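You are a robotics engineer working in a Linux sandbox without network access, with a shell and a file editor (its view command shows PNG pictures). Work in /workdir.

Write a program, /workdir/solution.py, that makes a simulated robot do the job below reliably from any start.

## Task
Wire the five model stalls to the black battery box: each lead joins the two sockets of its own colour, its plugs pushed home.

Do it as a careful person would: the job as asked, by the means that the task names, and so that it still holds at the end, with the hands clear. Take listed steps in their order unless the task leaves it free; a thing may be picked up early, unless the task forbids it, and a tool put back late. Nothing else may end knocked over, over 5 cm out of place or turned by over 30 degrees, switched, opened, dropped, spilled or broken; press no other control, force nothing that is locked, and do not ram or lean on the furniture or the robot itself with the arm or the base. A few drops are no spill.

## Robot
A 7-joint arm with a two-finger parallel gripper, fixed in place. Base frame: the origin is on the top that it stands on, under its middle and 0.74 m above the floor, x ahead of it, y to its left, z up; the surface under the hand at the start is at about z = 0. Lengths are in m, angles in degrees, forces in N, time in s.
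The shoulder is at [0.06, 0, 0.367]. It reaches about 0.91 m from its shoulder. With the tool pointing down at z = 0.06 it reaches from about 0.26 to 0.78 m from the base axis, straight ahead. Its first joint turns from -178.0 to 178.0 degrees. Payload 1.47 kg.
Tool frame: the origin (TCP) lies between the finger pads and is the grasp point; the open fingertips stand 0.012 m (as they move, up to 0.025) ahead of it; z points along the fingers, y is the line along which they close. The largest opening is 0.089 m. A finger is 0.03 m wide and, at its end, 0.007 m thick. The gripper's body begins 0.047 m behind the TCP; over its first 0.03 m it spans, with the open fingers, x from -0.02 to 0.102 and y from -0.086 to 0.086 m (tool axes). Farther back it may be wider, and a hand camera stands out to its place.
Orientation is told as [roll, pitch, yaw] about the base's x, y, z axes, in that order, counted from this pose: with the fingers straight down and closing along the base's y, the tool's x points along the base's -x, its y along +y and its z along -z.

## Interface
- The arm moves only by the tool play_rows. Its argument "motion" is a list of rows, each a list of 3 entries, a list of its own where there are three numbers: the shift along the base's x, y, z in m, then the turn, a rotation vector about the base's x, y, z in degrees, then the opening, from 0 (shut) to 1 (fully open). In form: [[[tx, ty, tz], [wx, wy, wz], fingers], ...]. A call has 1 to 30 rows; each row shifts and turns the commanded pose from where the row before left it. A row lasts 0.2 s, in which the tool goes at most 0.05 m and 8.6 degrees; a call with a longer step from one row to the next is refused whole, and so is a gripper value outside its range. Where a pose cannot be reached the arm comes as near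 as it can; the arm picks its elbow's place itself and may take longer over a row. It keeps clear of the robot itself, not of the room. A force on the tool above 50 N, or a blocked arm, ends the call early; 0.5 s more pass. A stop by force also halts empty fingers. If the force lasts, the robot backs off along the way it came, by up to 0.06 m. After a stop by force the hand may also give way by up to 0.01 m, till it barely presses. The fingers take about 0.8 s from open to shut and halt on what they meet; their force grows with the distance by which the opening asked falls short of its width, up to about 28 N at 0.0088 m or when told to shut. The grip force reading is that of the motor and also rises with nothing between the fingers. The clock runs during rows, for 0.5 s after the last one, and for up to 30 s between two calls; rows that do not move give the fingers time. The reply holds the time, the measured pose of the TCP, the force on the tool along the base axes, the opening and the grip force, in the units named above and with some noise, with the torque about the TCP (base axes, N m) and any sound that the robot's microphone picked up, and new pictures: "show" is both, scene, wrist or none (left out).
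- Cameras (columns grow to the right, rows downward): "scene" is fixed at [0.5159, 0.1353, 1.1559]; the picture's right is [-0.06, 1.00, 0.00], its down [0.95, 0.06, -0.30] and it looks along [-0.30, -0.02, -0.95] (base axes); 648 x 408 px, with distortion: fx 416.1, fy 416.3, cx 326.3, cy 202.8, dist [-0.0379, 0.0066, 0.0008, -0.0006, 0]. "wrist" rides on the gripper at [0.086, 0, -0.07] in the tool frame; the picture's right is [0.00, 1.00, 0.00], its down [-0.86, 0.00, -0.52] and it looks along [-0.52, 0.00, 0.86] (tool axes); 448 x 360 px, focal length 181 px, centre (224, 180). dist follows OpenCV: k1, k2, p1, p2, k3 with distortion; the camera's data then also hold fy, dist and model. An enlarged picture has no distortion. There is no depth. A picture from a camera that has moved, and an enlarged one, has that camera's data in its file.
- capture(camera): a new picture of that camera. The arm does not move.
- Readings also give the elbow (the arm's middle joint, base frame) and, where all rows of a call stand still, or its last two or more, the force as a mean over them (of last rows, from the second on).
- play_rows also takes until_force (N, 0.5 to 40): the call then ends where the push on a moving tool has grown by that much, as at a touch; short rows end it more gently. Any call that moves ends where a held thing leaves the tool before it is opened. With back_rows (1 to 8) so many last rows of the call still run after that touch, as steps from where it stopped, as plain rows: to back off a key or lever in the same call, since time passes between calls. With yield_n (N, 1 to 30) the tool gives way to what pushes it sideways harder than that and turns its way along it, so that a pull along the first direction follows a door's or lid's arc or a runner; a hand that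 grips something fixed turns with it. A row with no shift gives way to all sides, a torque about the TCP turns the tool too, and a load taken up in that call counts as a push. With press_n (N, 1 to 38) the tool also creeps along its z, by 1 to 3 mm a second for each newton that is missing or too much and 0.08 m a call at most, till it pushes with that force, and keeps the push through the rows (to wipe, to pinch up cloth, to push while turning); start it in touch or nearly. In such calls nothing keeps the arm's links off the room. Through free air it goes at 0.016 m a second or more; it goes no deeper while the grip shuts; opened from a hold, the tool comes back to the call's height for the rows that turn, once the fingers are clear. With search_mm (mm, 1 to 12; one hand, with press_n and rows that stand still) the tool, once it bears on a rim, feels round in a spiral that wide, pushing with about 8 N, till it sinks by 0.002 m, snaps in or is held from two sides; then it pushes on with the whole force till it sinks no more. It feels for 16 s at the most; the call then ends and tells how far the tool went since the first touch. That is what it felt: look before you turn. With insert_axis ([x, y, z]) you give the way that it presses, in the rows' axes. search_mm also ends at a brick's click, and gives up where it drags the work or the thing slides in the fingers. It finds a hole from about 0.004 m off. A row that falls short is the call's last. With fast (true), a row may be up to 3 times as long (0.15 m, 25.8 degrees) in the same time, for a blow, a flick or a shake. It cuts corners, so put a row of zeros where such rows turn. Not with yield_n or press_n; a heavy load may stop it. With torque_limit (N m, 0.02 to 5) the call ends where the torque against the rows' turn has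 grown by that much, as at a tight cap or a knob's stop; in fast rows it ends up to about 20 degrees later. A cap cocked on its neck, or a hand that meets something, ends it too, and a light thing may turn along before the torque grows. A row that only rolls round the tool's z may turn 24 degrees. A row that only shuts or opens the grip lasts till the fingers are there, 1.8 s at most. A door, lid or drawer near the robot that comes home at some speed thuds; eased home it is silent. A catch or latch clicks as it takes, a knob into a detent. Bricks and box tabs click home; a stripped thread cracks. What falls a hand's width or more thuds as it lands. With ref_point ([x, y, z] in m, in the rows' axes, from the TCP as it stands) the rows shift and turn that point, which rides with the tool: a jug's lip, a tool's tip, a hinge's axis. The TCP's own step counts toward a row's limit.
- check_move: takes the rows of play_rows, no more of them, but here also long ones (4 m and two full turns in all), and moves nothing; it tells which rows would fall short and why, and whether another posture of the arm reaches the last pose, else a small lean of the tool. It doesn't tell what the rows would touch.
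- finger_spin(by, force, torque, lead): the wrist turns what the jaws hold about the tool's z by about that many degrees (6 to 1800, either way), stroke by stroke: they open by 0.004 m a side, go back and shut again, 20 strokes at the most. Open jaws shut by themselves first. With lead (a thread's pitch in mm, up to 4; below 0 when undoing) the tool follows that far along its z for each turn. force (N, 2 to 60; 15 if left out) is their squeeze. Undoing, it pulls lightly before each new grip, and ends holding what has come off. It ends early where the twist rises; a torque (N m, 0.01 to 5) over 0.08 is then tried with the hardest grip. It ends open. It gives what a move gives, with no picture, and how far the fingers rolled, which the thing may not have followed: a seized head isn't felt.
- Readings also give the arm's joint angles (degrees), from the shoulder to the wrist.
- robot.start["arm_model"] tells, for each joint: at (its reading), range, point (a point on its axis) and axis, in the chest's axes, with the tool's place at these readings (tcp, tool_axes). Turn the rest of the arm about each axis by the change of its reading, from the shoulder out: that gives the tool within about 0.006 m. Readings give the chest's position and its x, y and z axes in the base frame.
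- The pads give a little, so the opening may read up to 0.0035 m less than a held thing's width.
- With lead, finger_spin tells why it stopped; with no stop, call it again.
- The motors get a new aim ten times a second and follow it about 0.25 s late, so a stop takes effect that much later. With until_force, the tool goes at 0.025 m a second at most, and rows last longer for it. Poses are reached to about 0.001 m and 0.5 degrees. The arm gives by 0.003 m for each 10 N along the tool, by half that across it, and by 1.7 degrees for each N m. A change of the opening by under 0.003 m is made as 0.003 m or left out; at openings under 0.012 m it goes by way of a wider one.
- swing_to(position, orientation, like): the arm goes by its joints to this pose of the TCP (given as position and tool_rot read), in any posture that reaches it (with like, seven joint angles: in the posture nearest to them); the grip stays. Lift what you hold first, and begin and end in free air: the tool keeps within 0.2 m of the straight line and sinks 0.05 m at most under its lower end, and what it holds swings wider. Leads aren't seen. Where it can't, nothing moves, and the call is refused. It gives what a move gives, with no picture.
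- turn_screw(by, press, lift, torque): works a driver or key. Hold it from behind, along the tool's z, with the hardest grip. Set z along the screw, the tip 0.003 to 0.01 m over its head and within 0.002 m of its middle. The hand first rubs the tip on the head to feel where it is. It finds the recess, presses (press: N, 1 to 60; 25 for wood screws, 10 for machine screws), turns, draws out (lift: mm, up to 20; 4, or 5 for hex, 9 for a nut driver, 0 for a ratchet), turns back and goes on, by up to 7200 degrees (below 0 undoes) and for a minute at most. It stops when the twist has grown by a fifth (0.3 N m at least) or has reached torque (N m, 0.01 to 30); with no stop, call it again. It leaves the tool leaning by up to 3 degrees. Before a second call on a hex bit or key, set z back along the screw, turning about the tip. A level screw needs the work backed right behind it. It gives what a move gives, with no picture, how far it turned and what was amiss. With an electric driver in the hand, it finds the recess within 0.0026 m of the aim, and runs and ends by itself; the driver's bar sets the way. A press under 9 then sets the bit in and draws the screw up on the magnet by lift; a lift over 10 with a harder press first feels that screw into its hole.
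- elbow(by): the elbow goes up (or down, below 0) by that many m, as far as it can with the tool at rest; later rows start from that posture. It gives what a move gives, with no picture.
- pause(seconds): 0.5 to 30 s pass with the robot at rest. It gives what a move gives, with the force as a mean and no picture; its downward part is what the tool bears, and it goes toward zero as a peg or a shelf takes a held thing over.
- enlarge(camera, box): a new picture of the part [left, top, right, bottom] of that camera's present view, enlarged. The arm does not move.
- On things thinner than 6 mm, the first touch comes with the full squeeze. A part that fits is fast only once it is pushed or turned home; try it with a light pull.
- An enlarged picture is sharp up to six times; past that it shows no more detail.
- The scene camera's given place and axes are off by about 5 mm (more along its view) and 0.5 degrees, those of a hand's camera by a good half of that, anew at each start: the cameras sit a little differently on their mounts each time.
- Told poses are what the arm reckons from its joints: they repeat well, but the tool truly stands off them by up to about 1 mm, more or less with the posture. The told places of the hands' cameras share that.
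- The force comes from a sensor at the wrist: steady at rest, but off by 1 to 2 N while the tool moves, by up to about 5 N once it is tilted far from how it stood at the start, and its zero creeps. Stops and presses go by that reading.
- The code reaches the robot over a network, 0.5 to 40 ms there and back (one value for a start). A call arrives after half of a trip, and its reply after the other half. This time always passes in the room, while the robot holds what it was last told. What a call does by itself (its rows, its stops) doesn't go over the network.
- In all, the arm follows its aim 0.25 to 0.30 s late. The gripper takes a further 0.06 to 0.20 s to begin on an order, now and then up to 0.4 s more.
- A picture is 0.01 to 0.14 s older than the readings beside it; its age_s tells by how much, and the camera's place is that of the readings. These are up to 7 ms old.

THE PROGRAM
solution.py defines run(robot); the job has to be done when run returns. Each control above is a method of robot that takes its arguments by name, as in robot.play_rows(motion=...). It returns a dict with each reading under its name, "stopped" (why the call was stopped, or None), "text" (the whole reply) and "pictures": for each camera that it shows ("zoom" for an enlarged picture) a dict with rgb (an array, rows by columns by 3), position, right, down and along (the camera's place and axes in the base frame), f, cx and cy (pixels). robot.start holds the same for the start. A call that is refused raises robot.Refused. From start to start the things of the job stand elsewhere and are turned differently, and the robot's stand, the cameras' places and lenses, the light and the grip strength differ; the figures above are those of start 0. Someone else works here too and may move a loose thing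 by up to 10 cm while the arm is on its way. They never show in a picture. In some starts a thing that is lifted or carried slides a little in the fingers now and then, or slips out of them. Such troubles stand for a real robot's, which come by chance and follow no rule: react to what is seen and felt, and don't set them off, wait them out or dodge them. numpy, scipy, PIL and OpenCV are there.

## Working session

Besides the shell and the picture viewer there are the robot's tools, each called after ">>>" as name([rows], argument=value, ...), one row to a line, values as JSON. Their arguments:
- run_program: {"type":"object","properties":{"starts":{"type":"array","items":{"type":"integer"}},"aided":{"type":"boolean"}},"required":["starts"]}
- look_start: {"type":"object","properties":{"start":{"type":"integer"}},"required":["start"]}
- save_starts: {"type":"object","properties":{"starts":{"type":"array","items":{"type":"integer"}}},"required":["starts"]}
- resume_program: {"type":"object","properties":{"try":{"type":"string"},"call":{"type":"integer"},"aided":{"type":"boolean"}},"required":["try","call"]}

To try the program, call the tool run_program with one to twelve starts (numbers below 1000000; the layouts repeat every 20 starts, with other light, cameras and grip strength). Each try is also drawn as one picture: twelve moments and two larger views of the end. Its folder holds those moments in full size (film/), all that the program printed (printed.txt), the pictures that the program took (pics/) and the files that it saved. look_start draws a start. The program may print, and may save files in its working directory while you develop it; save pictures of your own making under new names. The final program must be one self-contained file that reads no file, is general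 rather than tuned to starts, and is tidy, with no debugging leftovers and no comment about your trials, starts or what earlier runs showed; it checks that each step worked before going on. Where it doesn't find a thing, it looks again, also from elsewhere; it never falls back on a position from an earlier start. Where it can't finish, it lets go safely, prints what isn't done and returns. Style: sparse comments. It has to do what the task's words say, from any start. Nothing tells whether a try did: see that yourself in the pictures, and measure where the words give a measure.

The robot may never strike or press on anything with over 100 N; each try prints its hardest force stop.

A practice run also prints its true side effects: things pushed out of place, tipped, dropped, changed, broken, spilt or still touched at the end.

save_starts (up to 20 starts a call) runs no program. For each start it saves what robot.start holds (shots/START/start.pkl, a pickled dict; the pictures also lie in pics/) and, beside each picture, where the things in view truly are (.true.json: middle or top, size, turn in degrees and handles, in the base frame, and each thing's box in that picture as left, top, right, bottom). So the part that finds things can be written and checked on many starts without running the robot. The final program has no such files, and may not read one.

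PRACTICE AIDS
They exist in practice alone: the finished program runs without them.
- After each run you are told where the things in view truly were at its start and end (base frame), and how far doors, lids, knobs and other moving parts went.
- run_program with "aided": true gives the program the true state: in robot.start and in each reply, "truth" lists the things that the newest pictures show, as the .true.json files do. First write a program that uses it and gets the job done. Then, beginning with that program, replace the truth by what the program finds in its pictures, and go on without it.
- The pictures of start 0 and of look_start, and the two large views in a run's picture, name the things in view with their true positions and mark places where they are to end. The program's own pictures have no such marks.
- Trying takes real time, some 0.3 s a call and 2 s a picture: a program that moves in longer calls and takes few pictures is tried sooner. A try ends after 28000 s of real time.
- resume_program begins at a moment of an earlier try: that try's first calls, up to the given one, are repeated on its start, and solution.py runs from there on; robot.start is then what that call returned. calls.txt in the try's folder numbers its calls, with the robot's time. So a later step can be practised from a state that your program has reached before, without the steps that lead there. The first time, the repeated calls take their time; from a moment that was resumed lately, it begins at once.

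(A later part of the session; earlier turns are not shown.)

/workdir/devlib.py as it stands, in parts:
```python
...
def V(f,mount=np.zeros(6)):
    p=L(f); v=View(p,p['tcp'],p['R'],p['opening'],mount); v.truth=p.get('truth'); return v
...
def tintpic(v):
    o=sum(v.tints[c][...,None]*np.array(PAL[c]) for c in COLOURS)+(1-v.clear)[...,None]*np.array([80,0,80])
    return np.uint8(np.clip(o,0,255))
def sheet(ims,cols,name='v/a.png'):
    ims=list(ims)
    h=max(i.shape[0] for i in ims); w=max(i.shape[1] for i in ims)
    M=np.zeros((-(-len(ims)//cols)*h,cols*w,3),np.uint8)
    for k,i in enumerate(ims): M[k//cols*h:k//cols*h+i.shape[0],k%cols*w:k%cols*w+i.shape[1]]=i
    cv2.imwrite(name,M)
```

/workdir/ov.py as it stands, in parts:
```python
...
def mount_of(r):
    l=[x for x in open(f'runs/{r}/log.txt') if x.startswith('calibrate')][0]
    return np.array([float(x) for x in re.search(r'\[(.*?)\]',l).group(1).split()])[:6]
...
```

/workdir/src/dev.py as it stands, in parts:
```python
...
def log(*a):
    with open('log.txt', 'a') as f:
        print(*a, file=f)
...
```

View /workdir/runs/024_start4/film.png

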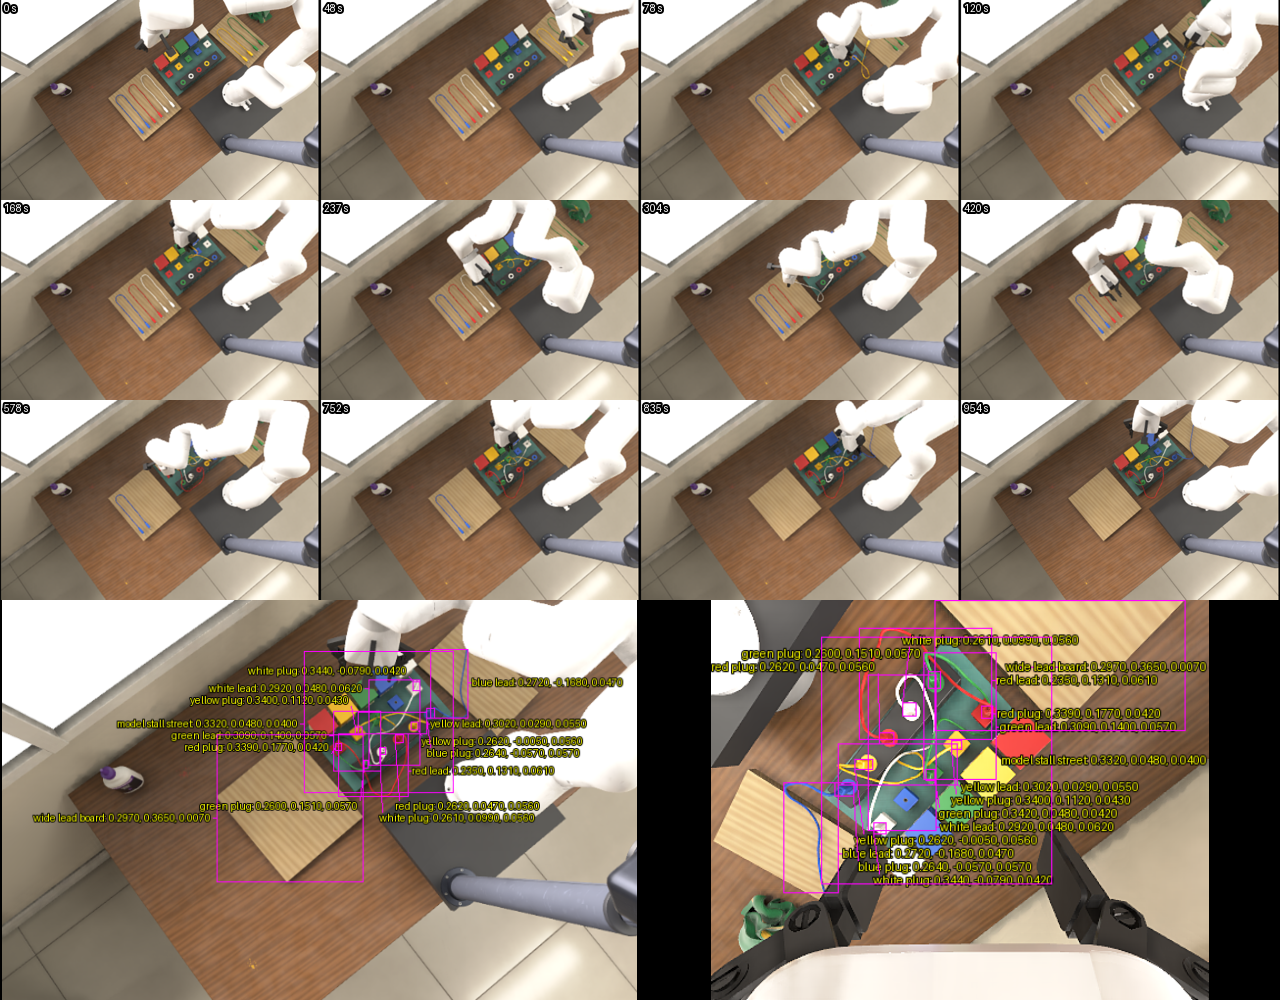

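```bash
cd /workdir; for s in 4 15 13; do echo "--- $s"; grep -n "^model\|^calibrate" runs/024_start$s/log.txt | cut -c1-200; awk '/===== blue \[6\]/{c++} c==1' runs/024_start$s/log.txt | grep -v "^  # [0-9]" | cut -c1-220 | head -14; done; echo; grep -h "^plugs" runs/024_start*/log.txt | wc -l
```

```text
--- 4
9:model [0.328 0.048 0.   ] 0.68874633
16:calibrate 41 [-0.0012  0.0035 -0.0006 -0.0002  0.0003  0.0058  0.3324  0.0483  0.0177] [0.1896 0.4974 1.1679]
===== blue [6] 878.1
  # pic 129
  # pic 130
plugs blue [(array([ 0.394, -0.325,  0.009]), -46, -14, 0.96, 'err[ 2.5 -0.2 -1.1]mm 88deg')]
grasp 76 [-46.   0.] 0.0068 0.341
grasp 86 [-46. -10.] 0.0374 1.226
grasp 96 [-46. -20.] 0.0469 2.471
STUCK the blue plug lies out of the fingers' reach
  # pic 131
--- 15
9:model [0.265  0.     0.0262] 0.7000001
16:calibrate 35 [ 0.0031  0.0007  0.0053  0.0061 -0.0036 -0.0035  0.265   0.0012  0.0399] [0.3494 1.8365 5.0841]
===== blue [6] 1020.6
  # pic 143
  # pic 144
plugs blue [(array([ 0.311, -0.372,  0.013]), -37, -7, 0.96, 'err[0.6 0.8 1.8]mm 10deg')]
grasp 83 [-37.   0.] 0.0157 0.216
grasp 93 [-37. -10.] 0.0199 0.685
grasp 103 [-37. -20.] 0.0313 2.507
STUCK the blue plug lies out of the fingers' reach
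  # pic 145
--- 13
9:model [0.268  0.045  0.0524] 0.6823389
16:calibrate 37 [-0.0009  0.0009 -0.0012 -0.0045  0.0028 -0.0009  0.2678  0.045   0.0659] [0.2677 0.561  1.3033]
===== blue [6] 870.3
  # pic 132
  # pic 133
plugs blue [(array([ 0.31 , -0.337,  0.01 ]), -50, -15, 0.96, 'err[ 0.7 -1.4  0. ]mm 86deg')]
grasp 74 [-50.   0.] 0.0167 0.731
grasp 84 [-50. -10.] 0.0336 1.769
grasp 94 [-50. -20.] 0.0469 3.924
STUCK the blue plug lies out of the fingers' reach
  # pic 134

181
```

```bash
cd /workdir; cat devlib.py; head -c 5000 runs/024_start13/log.txt | grep -v "^  # [0-9]" | cut -c1-400; awk '/=====/{c++} c<2' runs/024_start13/log.txt | grep -v "^  # [0-9]" | cut -c1-330 | tail -32
```

```text
import pickle,glob,sys,time
src=''.join(open(f'src/{n}.py').read() for n in open('order.txt').read().split())
exec(compile(src,'all','exec'))
log=lambda *a:None
plug_error=lambda *a:''
np.set_printoptions(precision=4,suppress=True,linewidth=170)
def L(f): return pickle.load(open(f,'rb'))
def V(f,mount=np.zeros(6)):
    p=L(f); v=View(p,p['tcp'],p['R'],p['opening'],mount); v.truth=p.get('truth'); return v
PAL={'white':(255,255,255),'red':(0,0,255),'yellow':(0,255,255),'green':(0,255,0),'blue':(255,60,0)}
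def tintpic(v):
    o=sum(v.tints[c][...,None]*np.array(PAL[c]) for c in COLOURS)+(1-v.clear)[...,None]*np.array([80,0,80])
    return np.uint8(np.clip(o,0,255))
def sheet(ims,cols,name='v/a.png'):
    ims=list(ims)
    h=max(i.shape[0] for i in ims); w=max(i.shape[1] for i in ims)
    M=np.zeros((-(-len(ims)//cols)*h,cols*w,3),np.uint8)
    for k,i in enumerate(ims): M[k//cols*h:k//cols*h+i.shape[0],k%cols*w:k%cols*w+i.shape[1]]=i
    cv2.imwrite(name,M)
  # pic 0
  # pic 1
  # pic 2
  # pic 3
model [0.268  0.045  0.0524] 0.6823389
  # pic 4
  # pic 5
calibrate 37 [-0.0009  0.0009 -0.0012 -0.0045  0.0028 -0.0009  0.2678  0.045   0.0659] [0.2677 0.561  1.3033]
sockets {'white': (3, 5), 'red': (2, 9), 'yellow': (1, 8), 'green': (4, 7), 'blue': (0, 6)}
  # pic 6
  # pic 7
plugs white []
plugs red [(array([0.208, 0.342, 0.018]), -179, -4, 0.78, 'err[-0.4 -1.7 -2.5]mm 4deg'), (array([0.208, 0.384, 0.017]), 180, -1, 0.78, 'err[-0.2 -1.6 -2.9]mm 1deg')]
plugs yellow []
plugs green []
plugs blue [(array([0.208, 0.465, 0.019]), 180, 1, 0.92, 'err[ 0.1 -1.2 -0.6]mm 1deg'), (array([0.208, 0.423, 0.02 ]), -180, 1, 0.9, 'err[-0.  -1.2 -0.5]mm 1deg')]
  # pic 8
  # pic 9
plugs white []
plugs yellow [(array([0.206, 0.303, 0.015]), -176, -14, 0.7, 'err[ -6.7 470.3  -4.8]mm 15deg'), (array([0.207, 0.26 , 0.014]), -167, -28, 0.67, 'err[ -5.6 427.3  -6.1]mm 33deg')]
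plugs green []
  # pic 10
  # pic 11
plugs white []
plugs green [(array([ 0.21 , -0.293,  0.021]), 179, 0, 0.92, 'err[ 0.  -0.3  1.1]mm 1deg'), (array([ 0.212, -0.251,  0.021]), 178, 1, 0.92, 'err[ 0.6 -0.5  1.1]mm 1deg')]
  # pic 12
  # pic 13
plugs white []
===== red [2, 9] 47.1
  # pic 14
  # pic 15
plugs red [(array([0.209, 0.343, 0.017]), -174, 24, 0.61, 'err[ 0.5 -0.9 -2.7]mm 26deg'), (array([0.209, 0.385, 0.017]), -168, 26, 0.59, 'err[ 0.5 -1.2 -2.6]mm 29deg')]
grasp 30 [-174.   85.] 0.0447 2.218
grasp 30 [-168.   87.] 0.0569 3.011
grasp 27 [-174.   88.] 0.0592 3.457
grasp 27 [-168.   90.] 0.0713 4.418
grasp 36 [-174.   79.] 0.0284 0.559
grasp 36 [-168.   81.] 0.0316 0.988
grasp 115 [-174.    0.] 0.0068 0.0
grasp 117 [-168.    0.] 0.0071 0.144
grasp 125 [-174.  -10.] 0.0077 0.0
grasp 127 [-168.  -10.] 0.008 0.129
grasp 135 [-174.  -20.] 0.0085 0.0
grasp 137 [-168.  -20.] 0.0088 0.123
STUCK the red plug lies out of the fingers' reach
  # pic 16
===== red [2, 9] 54.0
  # pic 17
  # pic 18
plugs red [(array([0.208, 0.343, 0.018]), -173, 27, 0.6, 'err[ 0.4 -1.2 -1.7]mm 29deg'), (array([0.208, 0.385, 0.018]), -169, 26, 0.59, 'err[ 0.2 -1.5 -1.5]mm 29deg')]
grasp 30 [-173.   88.] 0.0598 3.494
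grasp 30 [-169.   87.] 0.0564 2.866
plugs green []
plugs blue [(array([0.208, 0.465, 0.019]), 180, 1, 0.92, 'err[ 0.1 -1.2 -0.6]mm 1deg'), (array([0.208, 0.423, 0.02 ]), -180, 1, 0.9, 'err[-0.  -1.2 -0.5]mm 1deg')]
  # pic 8
  # pic 9
plugs white []
plugs yellow [(array([0.206, 0.303, 0.015]), -176, -14, 0.7, 'err[ -6.7 470.3  -4.8]mm 15deg'), (array([0.207, 0.26 , 0.014]), -167, -28, 0.67, 'err[ -5.6 427.3  -6.1]mm 33deg')]
plugs green []
  # pic 10
  # pic 11
plugs white []
plugs green [(array([ 0.21 , -0.293,  0.021]), 179, 0, 0.92, 'err[ 0.  -0.3  1.1]mm 1deg'), (array([ 0.212, -0.251,  0.021]), 178, 1, 0.92, 'err[ 0.6 -0.5  1.1]mm 1deg')]
  # pic 12
  # pic 13
plugs white []
===== red [2, 9] 47.1
  # pic 14
  # pic 15
plugs red [(array([0.209, 0.343, 0.017]), -174, 24, 0.61, 'err[ 0.5 -0.9 -2.7]mm 26deg'), (array([0.209, 0.385, 0.017]), -168, 26, 0.59, 'err[ 0.5 -1.2 -2.6]mm 29deg')]
grasp 30 [-174.   85.] 0.0447 2.218
grasp 30 [-168.   87.] 0.0569 3.011
grasp 27 [-174.   88.] 0.0592 3.457
grasp 27 [-168.   90.] 0.0713 4.418
grasp 36 [-174.   79.] 0.0284 0.559
grasp 36 [-168.   81.] 0.0316 0.988
grasp 115 [-174.    0.] 0.0068 0.0
grasp 117 [-168.    0.] 0.0071 0.144
grasp 125 [-174.  -10.] 0.0077 0.0
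grasp 127 [-168.  -10.] 0.008 0.129
grasp 135 [-174.  -20.] 0.0085 0.0
grasp 137 [-168.  -20.] 0.0088 0.123
STUCK the red plug lies out of the fingers' reach
  # pic 16
```

```bash
cd /workdir; cat > s2.py <<'E'
exec(open('ov.py').read().split("\nif __"+"name__")[0])
ims=[]
for a in sys.argv[2:]:
    s,n=a.split('/'); r=f'{sys.argv[1]}_start{s}'
    v=V(f'runs/{r}/v{int(n):03d}.pkl',mount_of(r))
    ims+=[v.rgb[...,::-1],tintpic(v)]
sheet(ims,4)
E
python3 s2.py 024 13/6 13/8 13/10 13/14 13/132 4/129
```

```text
(no output)
```

View /workdir/v/a.png

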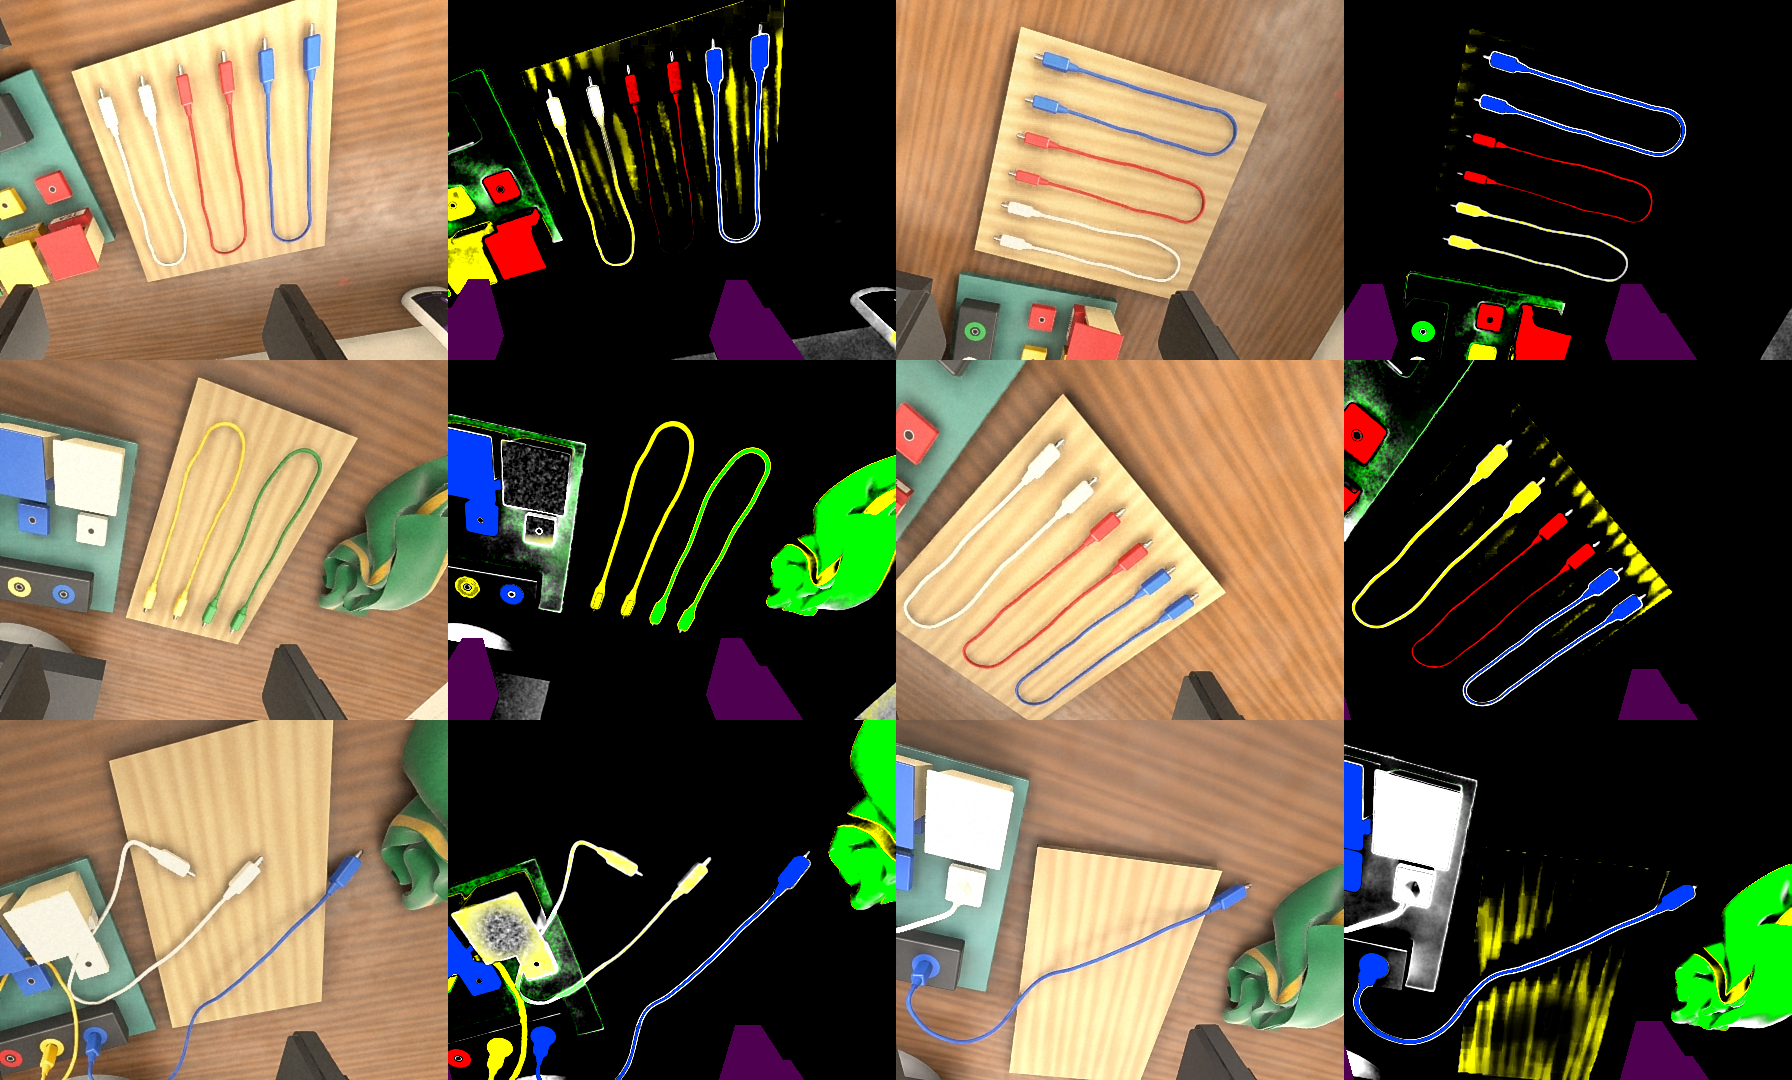

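```bash
cd /workdir; cat > dab.py <<'E'
import sys,re,glob,numpy as np
num=lambda s:[float(x) for x in re.findall(r'-?\d+\.?\d*(?:e-?\d+)?',s)]
f=lambda a,n=1:'('+','.join(f'{x:.{n}f}' for x in a)+')'
for r in sorted(glob.glob(f'runs/{sys.argv[1]}*')):
    L=open(r+'/log.txt').read().splitlines(); blk=-1; seq=[]
    def F(i,skip=0):
        while True:
            if 'play_' in L[i]:
                if not skip: break
                skip-=1
            i-=1
        return np.array(num(re.findall(r'\[[^\]]*\]',L[i])[2]))
    for i,l in enumerate(L):
        if l.startswith('====='): blk+=1; name=l.split()[1][0]+l.split()[2].strip('[],')
        if l.startswith('  HELD'): h=l; seq=[]
        if l.startswith(('contact','push')):
            w=h.split(); sd=np.radians(float(w[-3])); R=np.array([[np.cos(sd),np.sin(sd),0],[-np.sin(sd),np.cos(sd),0],[0,0,1]])
            x=np.array(num(l))
            if l.startswith('contact'):
                f0=F(i,1); seq.append(f"   c aim{f((R@x[3:6])[:2])} at{f(R@x[:3])} F{f(R@(F(i)-f0))}")
            else: seq.append(f"   p{x[0]:.0f} at{f(R@x[1:4])} F{f(R@(F(i)-f0))}"+' snap'*('snap' in l))
        if l.startswith('DEPTH'):
            n=sum(s.startswith('   c') for s in seq)
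            if (n>2)==(sys.argv[2]=='bad'):
                print(r[-2:],blk,name,w[1],w[2],'sd',w[-3],'p',w[-1],re.search(r'true\S*',h).group(0) if 'true' in h else '',l[6:40])
                if sys.argv[2]=='bad': print('\n'.join(seq))
                else: print(' '.join(s.strip() for s in seq[:-1]))
E
python3 dab.py 024 bad | cut -c1-130 | head -150
```

```text
t1 1 y8 (16.9,-0.0,32.7,13) near sd 63 p 31 true(16.2,0.3,33.1,13) False vis -15.7/0.20 true 6 pic 32
   c aim(0.0,0.0) at(0.8,0.1,-2.4) F(-0.6,0.1,2.5)
   c aim(-1.1,-0.1) at(-0.5,0.2,-2.3) F(-0.5,0.4,3.1)
   c aim(0.3,-1.0) at(0.4,-1.2,-2.6) F(-0.9,0.1,3.1)
   c aim(0.1,1.2) at(0.4,0.5,-3.1) F(-0.8,-0.4,3.4)
   p18 at(2.5,0.4,-6.1) F(1.6,-1.8,1.9)
   p25 at(3.4,0.4,-8.5) F(0.1,-0.5,2.9)
   p32 at(6.1,-0.3,-11.0) F(-4.1,2.8,31.0)
   p32 at(8.9,-0.4,-20.9) F(1.6,3.0,26.4)
t1 5 w5 (13.1,0.9,32.6,16) near sd -48 p 71 true(11.6,0.1,34.3,16) True vis 1.9/0.38 true 1 pic 72
   c aim(0.0,0.0) at(0.1,-0.2,-2.2) F(0.2,0.4,-2.4)
   c aim(-1.1,0.2) at(-0.7,0.4,-2.6) F(0.2,0.5,-1.6)
   c aim(1.3,0.2) at(1.7,1.2,0.1) F(-0.6,-0.4,0.4)
   c aim(0.4,1.0) at(0.3,1.6,-0.2) F(-0.3,-0.1,1.2)
   c aim(-0.8,-0.9) at(-0.8,-0.5,-2.6) F(0.2,0.6,-2.0)
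   c aim(0.8,-1.0) at(1.0,-0.6,-2.8) F(0.0,0.5,-0.8)
   c aim(-2.1,-0.3) at(-1.9,-0.3,0.2) F(0.2,-0.2,0.2)
   c aim(-1.1,1.2) at(0.1,1.0,-3.2) F(0.8,0.4,-1.5)
   p18 at(0.2,1.4,-4.8) F(0.4,0.2,0.7)
   p25 at(0.7,1.4,-8.8) F(2.5,0.3,-0.3) snap
   p21 at(0.6,1.3,-8.8) F(2.6,-0.3,0.6) snap
11 1 y8 (13.4,0.5,32.4,15) near sd 57 p 33 true(13.0,0.1,33.7,15) True vis -10.3/0.26 true 0 pic 34
   c aim(0.0,0.0) at(-0.0,0.2,-1.3) F(-0.6,-0.2,2.9)
   c aim(-1.2,-0.0) at(-1.4,0.3,-1.4) F(-0.8,-0.1,2.9)
   c aim(1.3,-0.1) at(2.3,-0.8,0.2) F(-0.2,-0.0,0.3)
   c aim(-0.1,-1.0) at(-1.0,-0.7,-1.8) F(-0.9,-0.1,2.5)
   c aim(0.8,1.0) at(1.4,1.7,0.0) F(-0.0,-0.1,0.5)
   c aim(-0.5,1.1) at(-0.8,1.3,-2.6) F(-0.3,-0.1,2.7)
   c aim(0.8,-0.9) at(1.7,-1.1,-0.5) F(-0.0,0.2,0.6)
   c aim(1.8,0.5) at(1.2,0.7,-1.1) F(-0.1,0.2,0.7)
   c aim(-2.1,-0.4) at(-1.2,-0.0,-3.7) F(0.6,-0.1,-0.9)
   p18 at(-0.6,-0.7,-5.9) F(1.4,-0.1,0.0)
   p25 at(1.3,0.2,-11.5) F(0.4,2.2,20.0) snap
   p21 at(1.3,0.2,-19.0) F(0.7,1.7,17.7) snap
11 5 r9 (13.3,0.7,33.4,13) near sd 57 p 83 true(13.5,-0.7,34.2,14) False vis 9.3/0.56 true 9 pic 84
   c aim(0.0,0.0) at(0.3,0.5,-1.4) F(-1.1,0.1,2.9)
   c aim(-1.2,-0.0) at(-0.5,-0.5,-1.9) F(-1.0,0.2,2.9)
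   c aim(1.2,-0.4) at(0.4,-0.0,-1.7) F(-1.2,0.3,2.5)
   c aim(-0.8,0.9) at(-0.4,0.0,-1.8) F(-0.6,-1.0,3.3)
   c aim(1.5,0.7) at(1.7,0.7,-0.8) F(-0.2,0.2,0.7)
   c aim(0.3,-1.2) at(0.3,-1.8,-2.0) F(-1.0,0.2,2.9)
   c aim(-1.6,-0.8) at(-1.3,-0.8,-2.6) F(-0.6,0.1,3.0)
   c aim(0.3,1.4) at(0.5,1.5,-1.0) F(0.0,0.0,0.8)
   c aim(-1.9,0.4) at(-1.2,0.0,-2.7) F(-0.6,-0.0,3.0)
   c aim(2.0,-0.6) at(2.4,-0.9,-0.8) F(0.0,0.1,0.7)
   c aim(-0.9,1.3) at(-1.4,0.7,-2.9) F(-0.7,-0.1,3.0)
   c aim(1.1,-1.0) at(0.4,-1.0,-1.5) F(-0.1,0.1,0.2)
13 11 g4 (-8.9,0.8,27.8,29) near sd -16 p 105 true(-8.9,-0.2,27.8,30) True vis 0.4/0.36 true 1 pic 106
   c aim(0.0,0.0) at(1.2,0.0,-2.3) F(0.1,-0.5,2.7)
   c aim(-1.1,0.1) at(0.2,0.3,-2.1) F(1.5,-0.6,2.7)
   c aim(-0.4,-0.9) at(0.7,-0.2,-2.4) F(-0.1,-0.0,2.9)
   c aim(-0.5,1.1) at(-1.0,0.7,-0.1) F(0.1,0.1,0.4)
   c aim(0.9,1.1) at(0.3,0.5,-2.5) F(-0.7,-0.4,2.4)
   c aim(-1.5,-0.6) at(-0.4,0.1,-3.5) F(1.6,-0.1,-1.4)
   p18 at(-0.3,-0.1,-4.9) F(2.8,-0.6,2.8)
   p25 at(0.2,0.2,-10.0) F(3.2,-0.2,1.9) snap
   p21 at(-0.1,0.1,-9.7) F(4.2,-0.9,-0.3) snap
13 20 r2 (-8.8,0.6,28.5,28) near sd -6 p 187 true(-7.6,0.1,27.5,31) True vis -0.6/0.38 true 1 pic 188
   c aim(0.0,0.0) at(0.2,0.2,-3.0) F(-0.6,0.1,2.5)
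   c aim(-1.2,-0.1) at(-1.8,-0.2,-0.7) F(0.1,-0.3,-0.1)
   c aim(1.2,-0.3) at(0.9,-0.2,-3.7) F(0.2,0.4,2.8)
   p18 at(0.5,-0.1,-9.2) F(0.1,0.6,-7.3) snap
   p21 at(1.1,0.1,-10.7) F(-3.2,0.2,18.3) snap
15 3 w5 (15.9,-0.3,32.6,16) near sd -58 p 58 true(15.1,0.2,33.6,16) False vis -10.6/0.18 true OUT pic 
   c aim(0.0,0.0) at(0.8,-0.0,-2.1) F(-0.2,0.0,3.0)
   c aim(-1.0,-0.1) at(-0.3,-0.5,-2.2) F(-0.5,0.1,2.6)
   c aim(-0.1,1.0) at(-0.0,0.7,-2.2) F(-0.9,-0.3,3.1)
   c aim(1.3,0.6) at(1.2,0.1,-3.2) F(0.3,-0.5,0.4)
   p18 at(2.9,0.8,-5.1) F(0.7,0.9,1.8)
   p25 at(4.4,1.0,-6.8) F(0.4,-0.5,3.5)
   p32 at(9.7,1.0,-10.8) F(-0.5,-5.3,32.6)
   p32 at(12.5,0.6,-20.7) F(7.3,-8.8,29.8)
15 9 b0 (-8.8,0.2,29.1,23) near sd 12 p 140 true(-8.3,0.1,27.3,31) True vis -1.4/0.32 true 1 pic 141
   c aim(0.0,0.0) at(0.5,-1.0,-1.4) F(0.2,0.1,0.3)
   c aim(-1.0,0.0) at(-0.1,-0.5,-1.3) F(0.1,-0.1,0.8)
   c aim(1.1,0.2) at(1.4,0.7,-1.6) F(0.0,0.7,-0.2)
   c aim(-0.2,1.1) at(0.5,1.1,-1.5) F(0.1,0.1,0.4)
   c aim(-1.2,-1.0) at(-0.4,-1.3,-1.5) F(0.4,0.5,0.6)
   c aim(1.5,-0.5) at(1.4,0.0,-1.7) F(-0.2,-0.4,-0.2)
   c aim(-1.3,0.7) at(-1.6,0.8,-1.9) F(-0.4,-0.2,0.9)
   c aim(-2.1,-0.4) at(-2.6,0.1,-5.9) F(0.6,0.2,0.1)
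   p18 at(-2.0,0.1,-10.6) F(-0.4,0.4,0.7) snap
   p21 at(-1.7,0.1,-10.8) F(-0.7,0.5,1.9) snap
t4 8 b0 (-7.6,0.8,30.3,29) near sd 11 p 126 true(-7.4,0.2,28.5,29) True vis -0.8/0.40 true 1 pic 127
   c aim(0.0,0.0) at(0.6,0.3,-1.5) F(0.3,-0.2,0.3)
   c aim(-1.0,-0.0) at(-0.3,-0.5,-1.6) F(0.6,0.7,0.9)
   c aim(1.1,-0.6) at(1.8,-1.3,-1.5) F(0.3,-0.5,0.2)
   c aim(-0.4,1.1) at(-0.6,1.3,-1.7) F(0.3,-0.3,0.8)
   c aim(1.5,0.5) at(2.0,0.3,-1.2) F(0.4,0.0,0.8)
   c aim(0.2,-1.3) at(1.2,-0.8,-1.5) F(0.1,0.1,0.7)
   c aim(-1.8,0.3) at(-1.2,0.0,-6.5) F(-1.2,0.4,7.5)
   p18 at(-1.0,0.3,-11.1) F(-3.3,1.3,18.4) snap
   p21 at(-0.5,0.2,-12.8) F(-4.7,4.0,35.0) snap
t7 1 w5 (15.2,0.0,32.4,16) near sd -50 p 31 true(14.5,-0.4,33.8,16) True vis -1.1/0.37 true 0 pic 32
   c aim(0.0,0.0) at(0.5,-0.0,-2.8) F(-0.0,0.1,-1.0)
   c aim(-1.1,-0.1) at(-1.5,0.4,-2.8) F(-0.0,0.1,-0.5)
   c aim(-0.2,1.0) at(-0.8,0.3,-2.7) F(0.2,-0.1,-0.8)
   c aim(1.4,-0.2) at(0.7,-0.2,-1.7) F(-0.5,0.0,3.4)
   c aim(-0.3,-1.0) at(-0.4,-0.3,-2.9) F(0.3,0.2,-1.1)
   c aim(1.1,0.9) at(0.6,0.8,-3.2) F(-0.2,-0.2,-0.3)
   p18 at(2.6,1.6,-4.8) F(1.9,-0.2,2.9)
   p25 at(1.8,0.3,-15.4) F(-1.3,-4.0,18.9) snap
   p21 at(1.7,0.1,-16.1) F(-1.7,-4.3,22.2) snap
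t7 5 r9 (14.9,0.0,33.0,17) near sd 60 p 85 true(15.1,0.2,34.9,17) True vis -11.5/0.23 true 0 pic 86
   c aim(0.0,0.0) at(0.0,0.1,-2.2) F(-0.2,-0.5,-0.5)
   c aim(-1.2,0.0) at(-0.4,-0.3,-0.9) F(-0.3,-0.1,2.4)
   c aim(1.2,-0.0) at(1.6,0.2,-0.9) F(-1.0,0.1,3.6)
   c aim(0.6,-1.0) at(1.0,-1.6,-1.2) F(-0.8,0.1,3.3)
   c aim(-0.4,1.1) at(0.6,0.4,-1.4) F(0.3,-1.5,2.1)
   c aim(-1.0,-1.0) at(-0.3,-1.1,-3.6) F(0.8,0.1,-1.5)
   p18 at(0.7,-1.7,-5.6) F(2.4,1.5,-1.4)
   p25 at(2.0,-0.5,-11.7) F(-0.5,4.5,19.3)
   p32 at(2.2,0.4,-19.6) F(-0.5,7.7,22.0) snap
   p21 at(2.1,0.5,-19.8) F(1.1,7.0,15.5) snap
t7 6 g4 (-9.2,0.6,27.4,30) near sd -10 p 95 true(-8.2,0.2,25.8,30) False vis 0.1/0.42 true OUT pic 96
   c aim(0.0,0.0) at(-0.8,-0.1,-2.9) F(-0.8,-0.0,3.4)
   c aim(1.0,-0.0) at(0.1,0.0,-2.8) F(-0.5,-0.6,4.0)
   c aim(-0.6,0.9) at(0.1,0.2,-1.3) F(1.3,-2.7,1.8)
   c aim(0.2,-1.2) at(0.5,0.1,-2.9) F(-1.5,0.2,3.9)
   c aim(-1.6,0.1) at(-0.0,0.2,-1.9) F(2.5,-2.5,1.2)
   c aim(0.8,1.2) at(0.8,-0.1,-3.0) F(-1.0,-0.9,3.5)
   c aim(-1.0,-1.0) at(-0.1,-0.1,-2.5) F(0.8,0.0,3.7)
   c aim(2.0,0.2) at(2.3,0.9,-1.4) F(-0.2,-0.6,2.3)
   c aim(1.4,-1.0) at(2.1,-0.3,-3.2) F(-1.0,-0.1,3.1)
   p18 at(1.9,-0.3,-5.7) F(-1.1,-0.5,2.2)
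   p25 at(2.0,-0.2,-5.7) F(-0.3,0.1,3.5)
   p32 at(5.0,-0.1,-8.2) F(-0.6,-0.4,5.8)
   p32 at(8.4,0.4,-12.6) F(1.6,-4.5,33.0)
t7 8 g4 (-7.9,0.2,28.1,28) near sd -10 p 118 true(-6.5,-0.2,27.5,28) False vis 0.8/0.38 true 5 pic 119
   c aim(0.0,0.0) at(0.4,-0.1,-2.1) F(-0.7,-0.0,3.8)
   c aim(-1.0,0.0) at(-0.4,0.0,-2.5) F(-0.4,-0.7,3.2)
   c aim(1.4,0.2) at(1.9,0.0,-0.9) F(-0.3,-0.2,0.6)
   c aim(0.2,1.1) at(-0.4,0.6,-2.7) F(-0.2,-0.4,3.1)
   c aim(-0.4,-1.1) at(0.3,-0.1,-2.8) F(-0.3,0.5,3.1)
   c aim(1.0,-1.0) at(1.0,-1.1,-3.2) F(0.2,0.0,-0.4)
   p18 at(1.8,-0.1,-9.1) F(2.1,0.8,1.3)
   p25 at(1.8,-0.3,-8.9) F(1.8,0.6,3.1)
   p32 at(2.5,-0.1,-10.1) F(1.3,0.2,6.2)
   p32 at(3.0,-0.1,-12.2) F(-0.1,-3.7,34.3)
```

```bash
cd /workdir; python3 dab.py 024 good | cut -c1-200 | paste - - | awk '{$1=$1};1' | sed 's/aim([-0-9.,]*) //g; s/true([^)]*)//; s/True vis [^ ]* true//; s/pic [0-9]*//' | cut -c1-260 | head -45
```

```text
t1 0 y1 (-7.3,0.0,27.6,30) near sd 32 p 17   -0  c at(-0.6,-0.1,-5.8) F(-0.7,-0.2,-1.1) p18 at(-0.5,-0.3,-10.4) F(-0.8,-0.4,1.3) snap
t1 4 w3 (-6.6,-0.0,28.3,29) prior sd -18 p 57   -0  c at(-0.1,0.3,-4.8) F(0.0,0.0,0.1) p18 at(-0.1,0.4,-10.1) F(-0.4,-0.3,1.0) snap
t1 6 r2 (-7.2,0.0,28.6,27) near sd -8 p 81   -0  c at(0.3,-0.5,-1.3) F(-0.1,-0.1,0.8) c at(-1.4,0.1,-4.4) F(-0.1,-0.0,-1.4) p18 at(-0.9,0.2,-10.9) F(-0.5,-0.2,0.9) snap
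t1 7 r9 (14.3,0.5,33.3,12) near sd 63 p 95   0  c at(0.0,-0.3,-6.1) F(-0.2,-0.2,-0.2) p18 at(0.3,-0.4,-10.1) F(-0.2,-0.5,0.3) snap
t1 8 g4 (-7.6,-0.4,27.5,33) prior sd 42 p 113   -0  c at(-0.2,0.3,-5.8) F(-0.2,-0.4,0.7) p18 at(-0.4,0.3,-10.6) F(-1.1,-0.1,1.4) snap
t1 9 g7 (14.3,1.4,33.2,14) near sd -48 p 130   1  c at(0.3,0.1,-5.4) F(0.2,-0.1,-1.2) p18 at(0.4,0.2,-10.0) F(-0.0,-0.9,1.0) snap
t1 10 b0 (-7.5,-0.2,28.1,28) prior sd 12 p 141   -0  c at(-0.8,0.3,-3.5) F(-0.6,-0.2,2.0) p18 at(-0.6,0.1,-10.6) F(-0.6,0.6,1.1) snap
t1 11 b6 (16.1,0.2,33.8,17) prior sd 52 p 158   0  c at(0.3,0.5,-4.0) F(0.2,-0.3,-1.6) p18 at(1.7,-0.9,-8.4) F(2.9,-0.6,-6.1) p25 at(1.3,-0.5,-11.6) F(-3.6,1.8,23.9) snap
11 0 y1 (-7.4,0.5,29.4,35) near sd 47 p 19   -0  c at(0.6,-0.2,-5.1) F(-0.3,0.4,-1.7) p18 at(0.9,0.4,-6.9) F(-0.4,-0.5,3.4) p25 at(0.7,0.4,-11.1) F(-0.5,-0.2,1.1) snap
11 2 w3 (-5.4,0.3,27.4,37) prior sd -63 p 45   -0  c at(0.3,0.3,-3.7) F(1.0,-1.4,-1.0) p18 at(0.1,0.0,-8.3) F(1.1,-2.1,0.2) snap
11 3 w5 (13.7,0.0,32.2,16) near sd -53 p 59   0  c at(0.3,-0.3,-5.3) F(-0.1,-0.0,-0.7) p18 at(1.0,0.3,-9.4) F(-0.0,-0.5,0.5) snap
11 4 r2 (-8.1,-0.0,29.8,31) near sd -13 p 69   -0  c at(0.1,-0.1,-1.4) F(-0.1,-0.3,0.6) c at(-1.7,0.8,-4.6) F(-0.4,0.7,-1.0) p18 at(-1.2,0.7,-11.0) F(-0.7,0.3,1.1) snap
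11 5 r9 (13.6,1.5,32.3,16) near sd 57 p 88   0  c at(0.6,-0.3,-3.1) F(0.6,0.3,-1.1) p18 at(1.3,-0.8,-4.6) F(1.2,-1.3,2.2) p25 at(1.7,-0.7,-10.2) F(-3.5,-1.6,26.2) snap
11 6 g4 (-8.5,1.0,27.1,33) prior sd 27 p 100   -0  c at(-0.4,0.2,-5.1) F(-0.9,-0.2,0.9) p18 at(-0.1,0.3,-10.1) F(-0.9,-0.4,1.4) snap
11 7 g7 (14.7,0.3,33.0,18) near sd -53 p 115   0  c at(0.1,0.1,-4.8) F(-0.6,-0.6,1.0) p18 at(0.1,0.2,-9.7) F(-0.5,-0.6,0.9) snap
13 7 y1 (-8.6,0.1,28.7,28) near sd 34 p 62   -0  c at(-0.2,-0.2,-4.1) F(-0.2,0.5,-2.2) p18 at(0.1,-0.1,-10.2) F(-0.8,0.4,1.5) snap
13 9 y8 (11.7,-0.2,36.7,26) near sd 63 p 82   0  c at(1.4,-0.6,-3.6) F(-0.0,0.4,0.3) p18 at(2.9,-0.4,-8.9) F(2.1,-1.1,0.5) snap
13 12 g7 (14.6,0.3,33.1,14) near sd -46 p 119   0  c at(-0.0,0.3,-5.5) F(-0.1,0.4,-0.8) p18 at(-0.0,0.4,-9.8) F(-0.5,0.2,1.0) snap
13 13 b0 (-8.6,0.3,28.9,28) near sd 14 p 129   -0  c at(-0.3,0.4,-3.5) F(-0.8,0.1,2.8) p18 at(-0.0,0.6,-10.8) F(-1.1,0.2,1.6) snap
13 21 r9 (15.5,0.2,32.6,19) near sd 64 p 201   0  c at(0.8,-0.9,-4.3) F(0.2,-0.4,-1.6) p18 at(2.6,-0.3,-9.3) F(1.6,1.5,-0.2) snap
15 0 y1 (-8.1,0.1,28.8,28) near sd 22 p 17   -0  c at(-0.5,0.2,-3.0) F(-0.5,0.2,3.2) c at(0.8,-0.1,-4.3) F(0.3,0.3,-2.3) p18 at(0.8,-0.1,-5.7) F(0.2,0.7,0.8) p25 at(1.0,0.0,-10.5) F(-0.5,-0.2,1.4) snap
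15 1 y8 (7.6,0.4,32.5,16) near sd 52 p 34   0  c at(0.1,-0.2,-3.0) F(0.1,-0.0,-1.6) p18 at(0.8,-0.7,-7.5) F(1.4,-0.3,-7.4) snap
15 2 w3 (-7.9,0.0,26.6,29) prior sd -17 p 44   -0  c at(-0.1,-0.1,-0.1) F(-0.4,-0.2,-0.3) c at(0.4,0.0,-3.5) F(-0.6,0.8,-1.6) p18 at(0.9,0.4,-10.1) F(-1.3,0.3,1.4) snap
15 4 w5 (16.7,-0.3,29.0,5) near sd -58 p 77   0  c at(0.4,0.2,-3.1) F(-0.8,-0.9,2.9) p18 at(1.0,0.5,-6.4) F(-1.1,-1.6,3.2) p25 at(0.4,-0.3,-13.0) F(-0.1,-0.6,0.9) snap
15 5 r2 (-7.5,0.1,29.3,31) prior sd -8 p 90   -0  c at(-0.2,0.3,-6.5) F(-0.0,-0.5,-1.7) p18 at(-0.2,-0.0,-10.2) F(-0.9,-0.3,0.9) snap
15 6 r9 (16.5,0.0,32.9,16) near sd 62 p 104   0  c at(0.4,-0.5,-3.6) F(-0.2,-0.3,0.0) p18 at(2.2,-1.0,-10.2) F(2.3,0.6,0.2) snap
15 7 g4 (-8.3,0.3,26.7,29) near sd -8 p 115   -0  c at(-0.7,-0.3,-3.8) F(-0.1,-0.3,-1.6) p18 at(-0.4,0.2,-10.0) F(-0.6,-0.4,1.2) snap
15 8 g7 (15.5,-0.2,33.0,17) near sd -48 p 129   0  c at(0.7,0.0,-5.3) F(0.1,0.4,0.0) p18 at(0.6,-0.1,-9.4) F(-0.2,0.1,1.1) snap
t4 0 y1 (-7.2,0.8,31.1,31) near sd 31 p 17   -0  c at(1.5,-0.2,-1.5) F(-0.1,-0.6,0.9) c at(-1.2,-0.1,-6.0) F(-1.9,-0.4,1.1) p18 at(-1.2,-0.6,-10.9) F(-1.7,-0.3,1.7) snap
t4 1 y8 (14.9,1.0,33.9,15) near sd 61 p 31  False vis -3.7/0.21 true 5  c at(0.3,0.4,-3.1) F(0.3,-0.7,-0.2) p18 at(2.5,-1.2,-6.2) F(0.0,0.8,2.2)
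t4 1 y8 (10.4,0.8,25.8,8) near sd 61 p 37   0  c at(0.7,-0.6,-0.1) F(0.2,-0.1,0.3) c at(0.1,-0.0,-3.6) F(0.3,-0.2,-0.6) p18 at(0.3,0.1,-9.7) F(0.6,0.1,0.8) snap
t4 2 w3 (-6.2,0.2,27.7,29) near sd -29 p 47   -0  c at(0.6,0.1,-4.9) F(0.1,1.0,-0.8) p18 at(0.4,0.2,-9.6) F(-0.5,0.5,0.8) snap
t4 3 w5 (13.3,-0.2,32.4,13) near sd -59 p 62   0  c at(1.1,0.5,-4.1) F(0.5,0.1,0.5) p18 at(0.9,0.7,-9.5) F(0.8,-0.5,1.0) snap
t4 4 r2 (-7.2,0.5,29.6,30) prior sd -9 p 75   -0  c at(-0.6,-0.7,-4.1) F(-0.2,-0.6,-0.6) p18 at(-1.0,-0.8,-8.9) F(0.3,-0.7,-7.0) p25 at(-0.2,-0.8,-10.9) F(-3.8,-2.2,20.1) snap
t4 5 r9 (12.4,0.8,33.4,14) near sd 61 p 89   0  c at(-0.5,0.1,-4.3) F(0.3,-0.3,-0.6) p18 at(0.9,-0.8,-10.1) F(-2.7,2.5,16.3) snap
t4 6 g4 (-7.8,0.2,29.2,31) near sd -29 p 102   1  c at(-0.3,-0.6,-6.7) F(-0.2,-0.5,-0.4) p18 at(-0.6,-0.7,-11.1) F(-0.5,-0.3,1.3) snap
t4 7 g7 (14.7,-0.1,33.0,15) near sd -59 p 116   0  c at(0.5,0.2,-5.1) F(0.0,-0.1,-0.6) p18 at(0.3,0.3,-9.0) F(0.3,-0.3,0.3) snap
t7 0 w3 (-7.7,0.1,26.9,31) near sd -21 p 17   -0  c at(-0.2,0.0,-4.0) F(0.2,-0.2,0.2) p18 at(0.1,0.4,-9.3) F(0.4,0.0,0.6) snap
t7 2 y1 (-8.2,1.0,27.9,29) near sd 30 p 41   -0  c at(0.3,-0.4,-5.6) F(-0.0,0.1,-0.7) p18 at(0.3,-0.5,-10.0) F(-0.3,-0.9,1.5) snap
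t7 3 y8 (13.2,-0.5,32.6,20) near sd 60 p 58   0  c at(-0.2,-0.0,-3.9) F(0.1,0.4,0.3) p18 at(0.7,0.0,-9.3) F(1.0,0.6,0.0) snap
t7 4 r2 (-7.9,0.1,29.1,28) near sd -10 p 71   -0  c at(0.2,0.0,-5.8) F(-0.1,-0.1,-0.8) p18 at(0.1,0.4,-10.4) F(-0.1,0.1,0.9) snap
t7 8 g4 (-16.9,0.4,29.2,23) near sd -10 p 123  False vis 5.1/0.47 true OUT  c at(0.6,-0.3,-4.6) F(0.2,-0.5,-0.1) p18 at(0.4,-0.5,-4.7) F(0.4,-2.0,4.3) p25 at(0.8,-0.3,-4.8) F(-0.0,-0.9,0.5) p32 at(1.0,-0.2,-5.8) F(0.1,-0.5,0.1)
t7 8 g4 (-17.5,0.7,27.3,17) near sd -11 p 128  False vis 5.9/0.34 true OUT  c at(-0.2,-0.9,-5.1) F(0.2,-0.4,0.5) p18 at(0.2,-0.6,-5.3) F(0.4,0.1,0.6) p25 at(0.3,-0.6,-5.5) F(-0.4,0.3,1.0) p32 at(0.8,-0.8,-6.1) F(-0.3,-0.1,1.3)
t7 9 b0 (-7.8,0.4,29.7,30) near sd 10 p 143   -0  c at(0.0,0.0,-4.4) F(0.2,0.1,-0.7) p18 at(0.4,0.0,-6.1) F(-0.4,-0.4,4.2) p25 at(0.2,-0.1,-10.5) F(-0.6,-0.4,1.9) snap
t7 10 b6 (15.0,-0.0,33.0,18) near sd 50 p 157   0  c at(0.2,-0.2,-4.8) F(0.7,-0.1,-0.7) p18 at(1.4,-0.7,-9.5) F(0.7,0.4,0.8) snap
```

```bash
cd /workdir; cat > s3.py <<'E'
exec(open('ov.py').read().split("\nif __"+"name__")[0])
ims=[]
for a in sys.argv[2:]:
    s,n=a.split('/'); r=f'{sys.argv[1]}_start{s}'
    v=V(f'runs/{r}/v{int(n):03d}.pkl',mount_of(r)); im=v.rgb[...,::-1].copy(); cv2.putText(im,a,(4,18),0,.6,(0,255,255),2)
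    ims+=[im]
sheet(ims,4)
E
python3 s3.py 024 1/31 1/32 15/58 15/59 7/95 7/96 7/118 7/119 11/83 11/84 7/85 7/86
```

```text
(no output)
```

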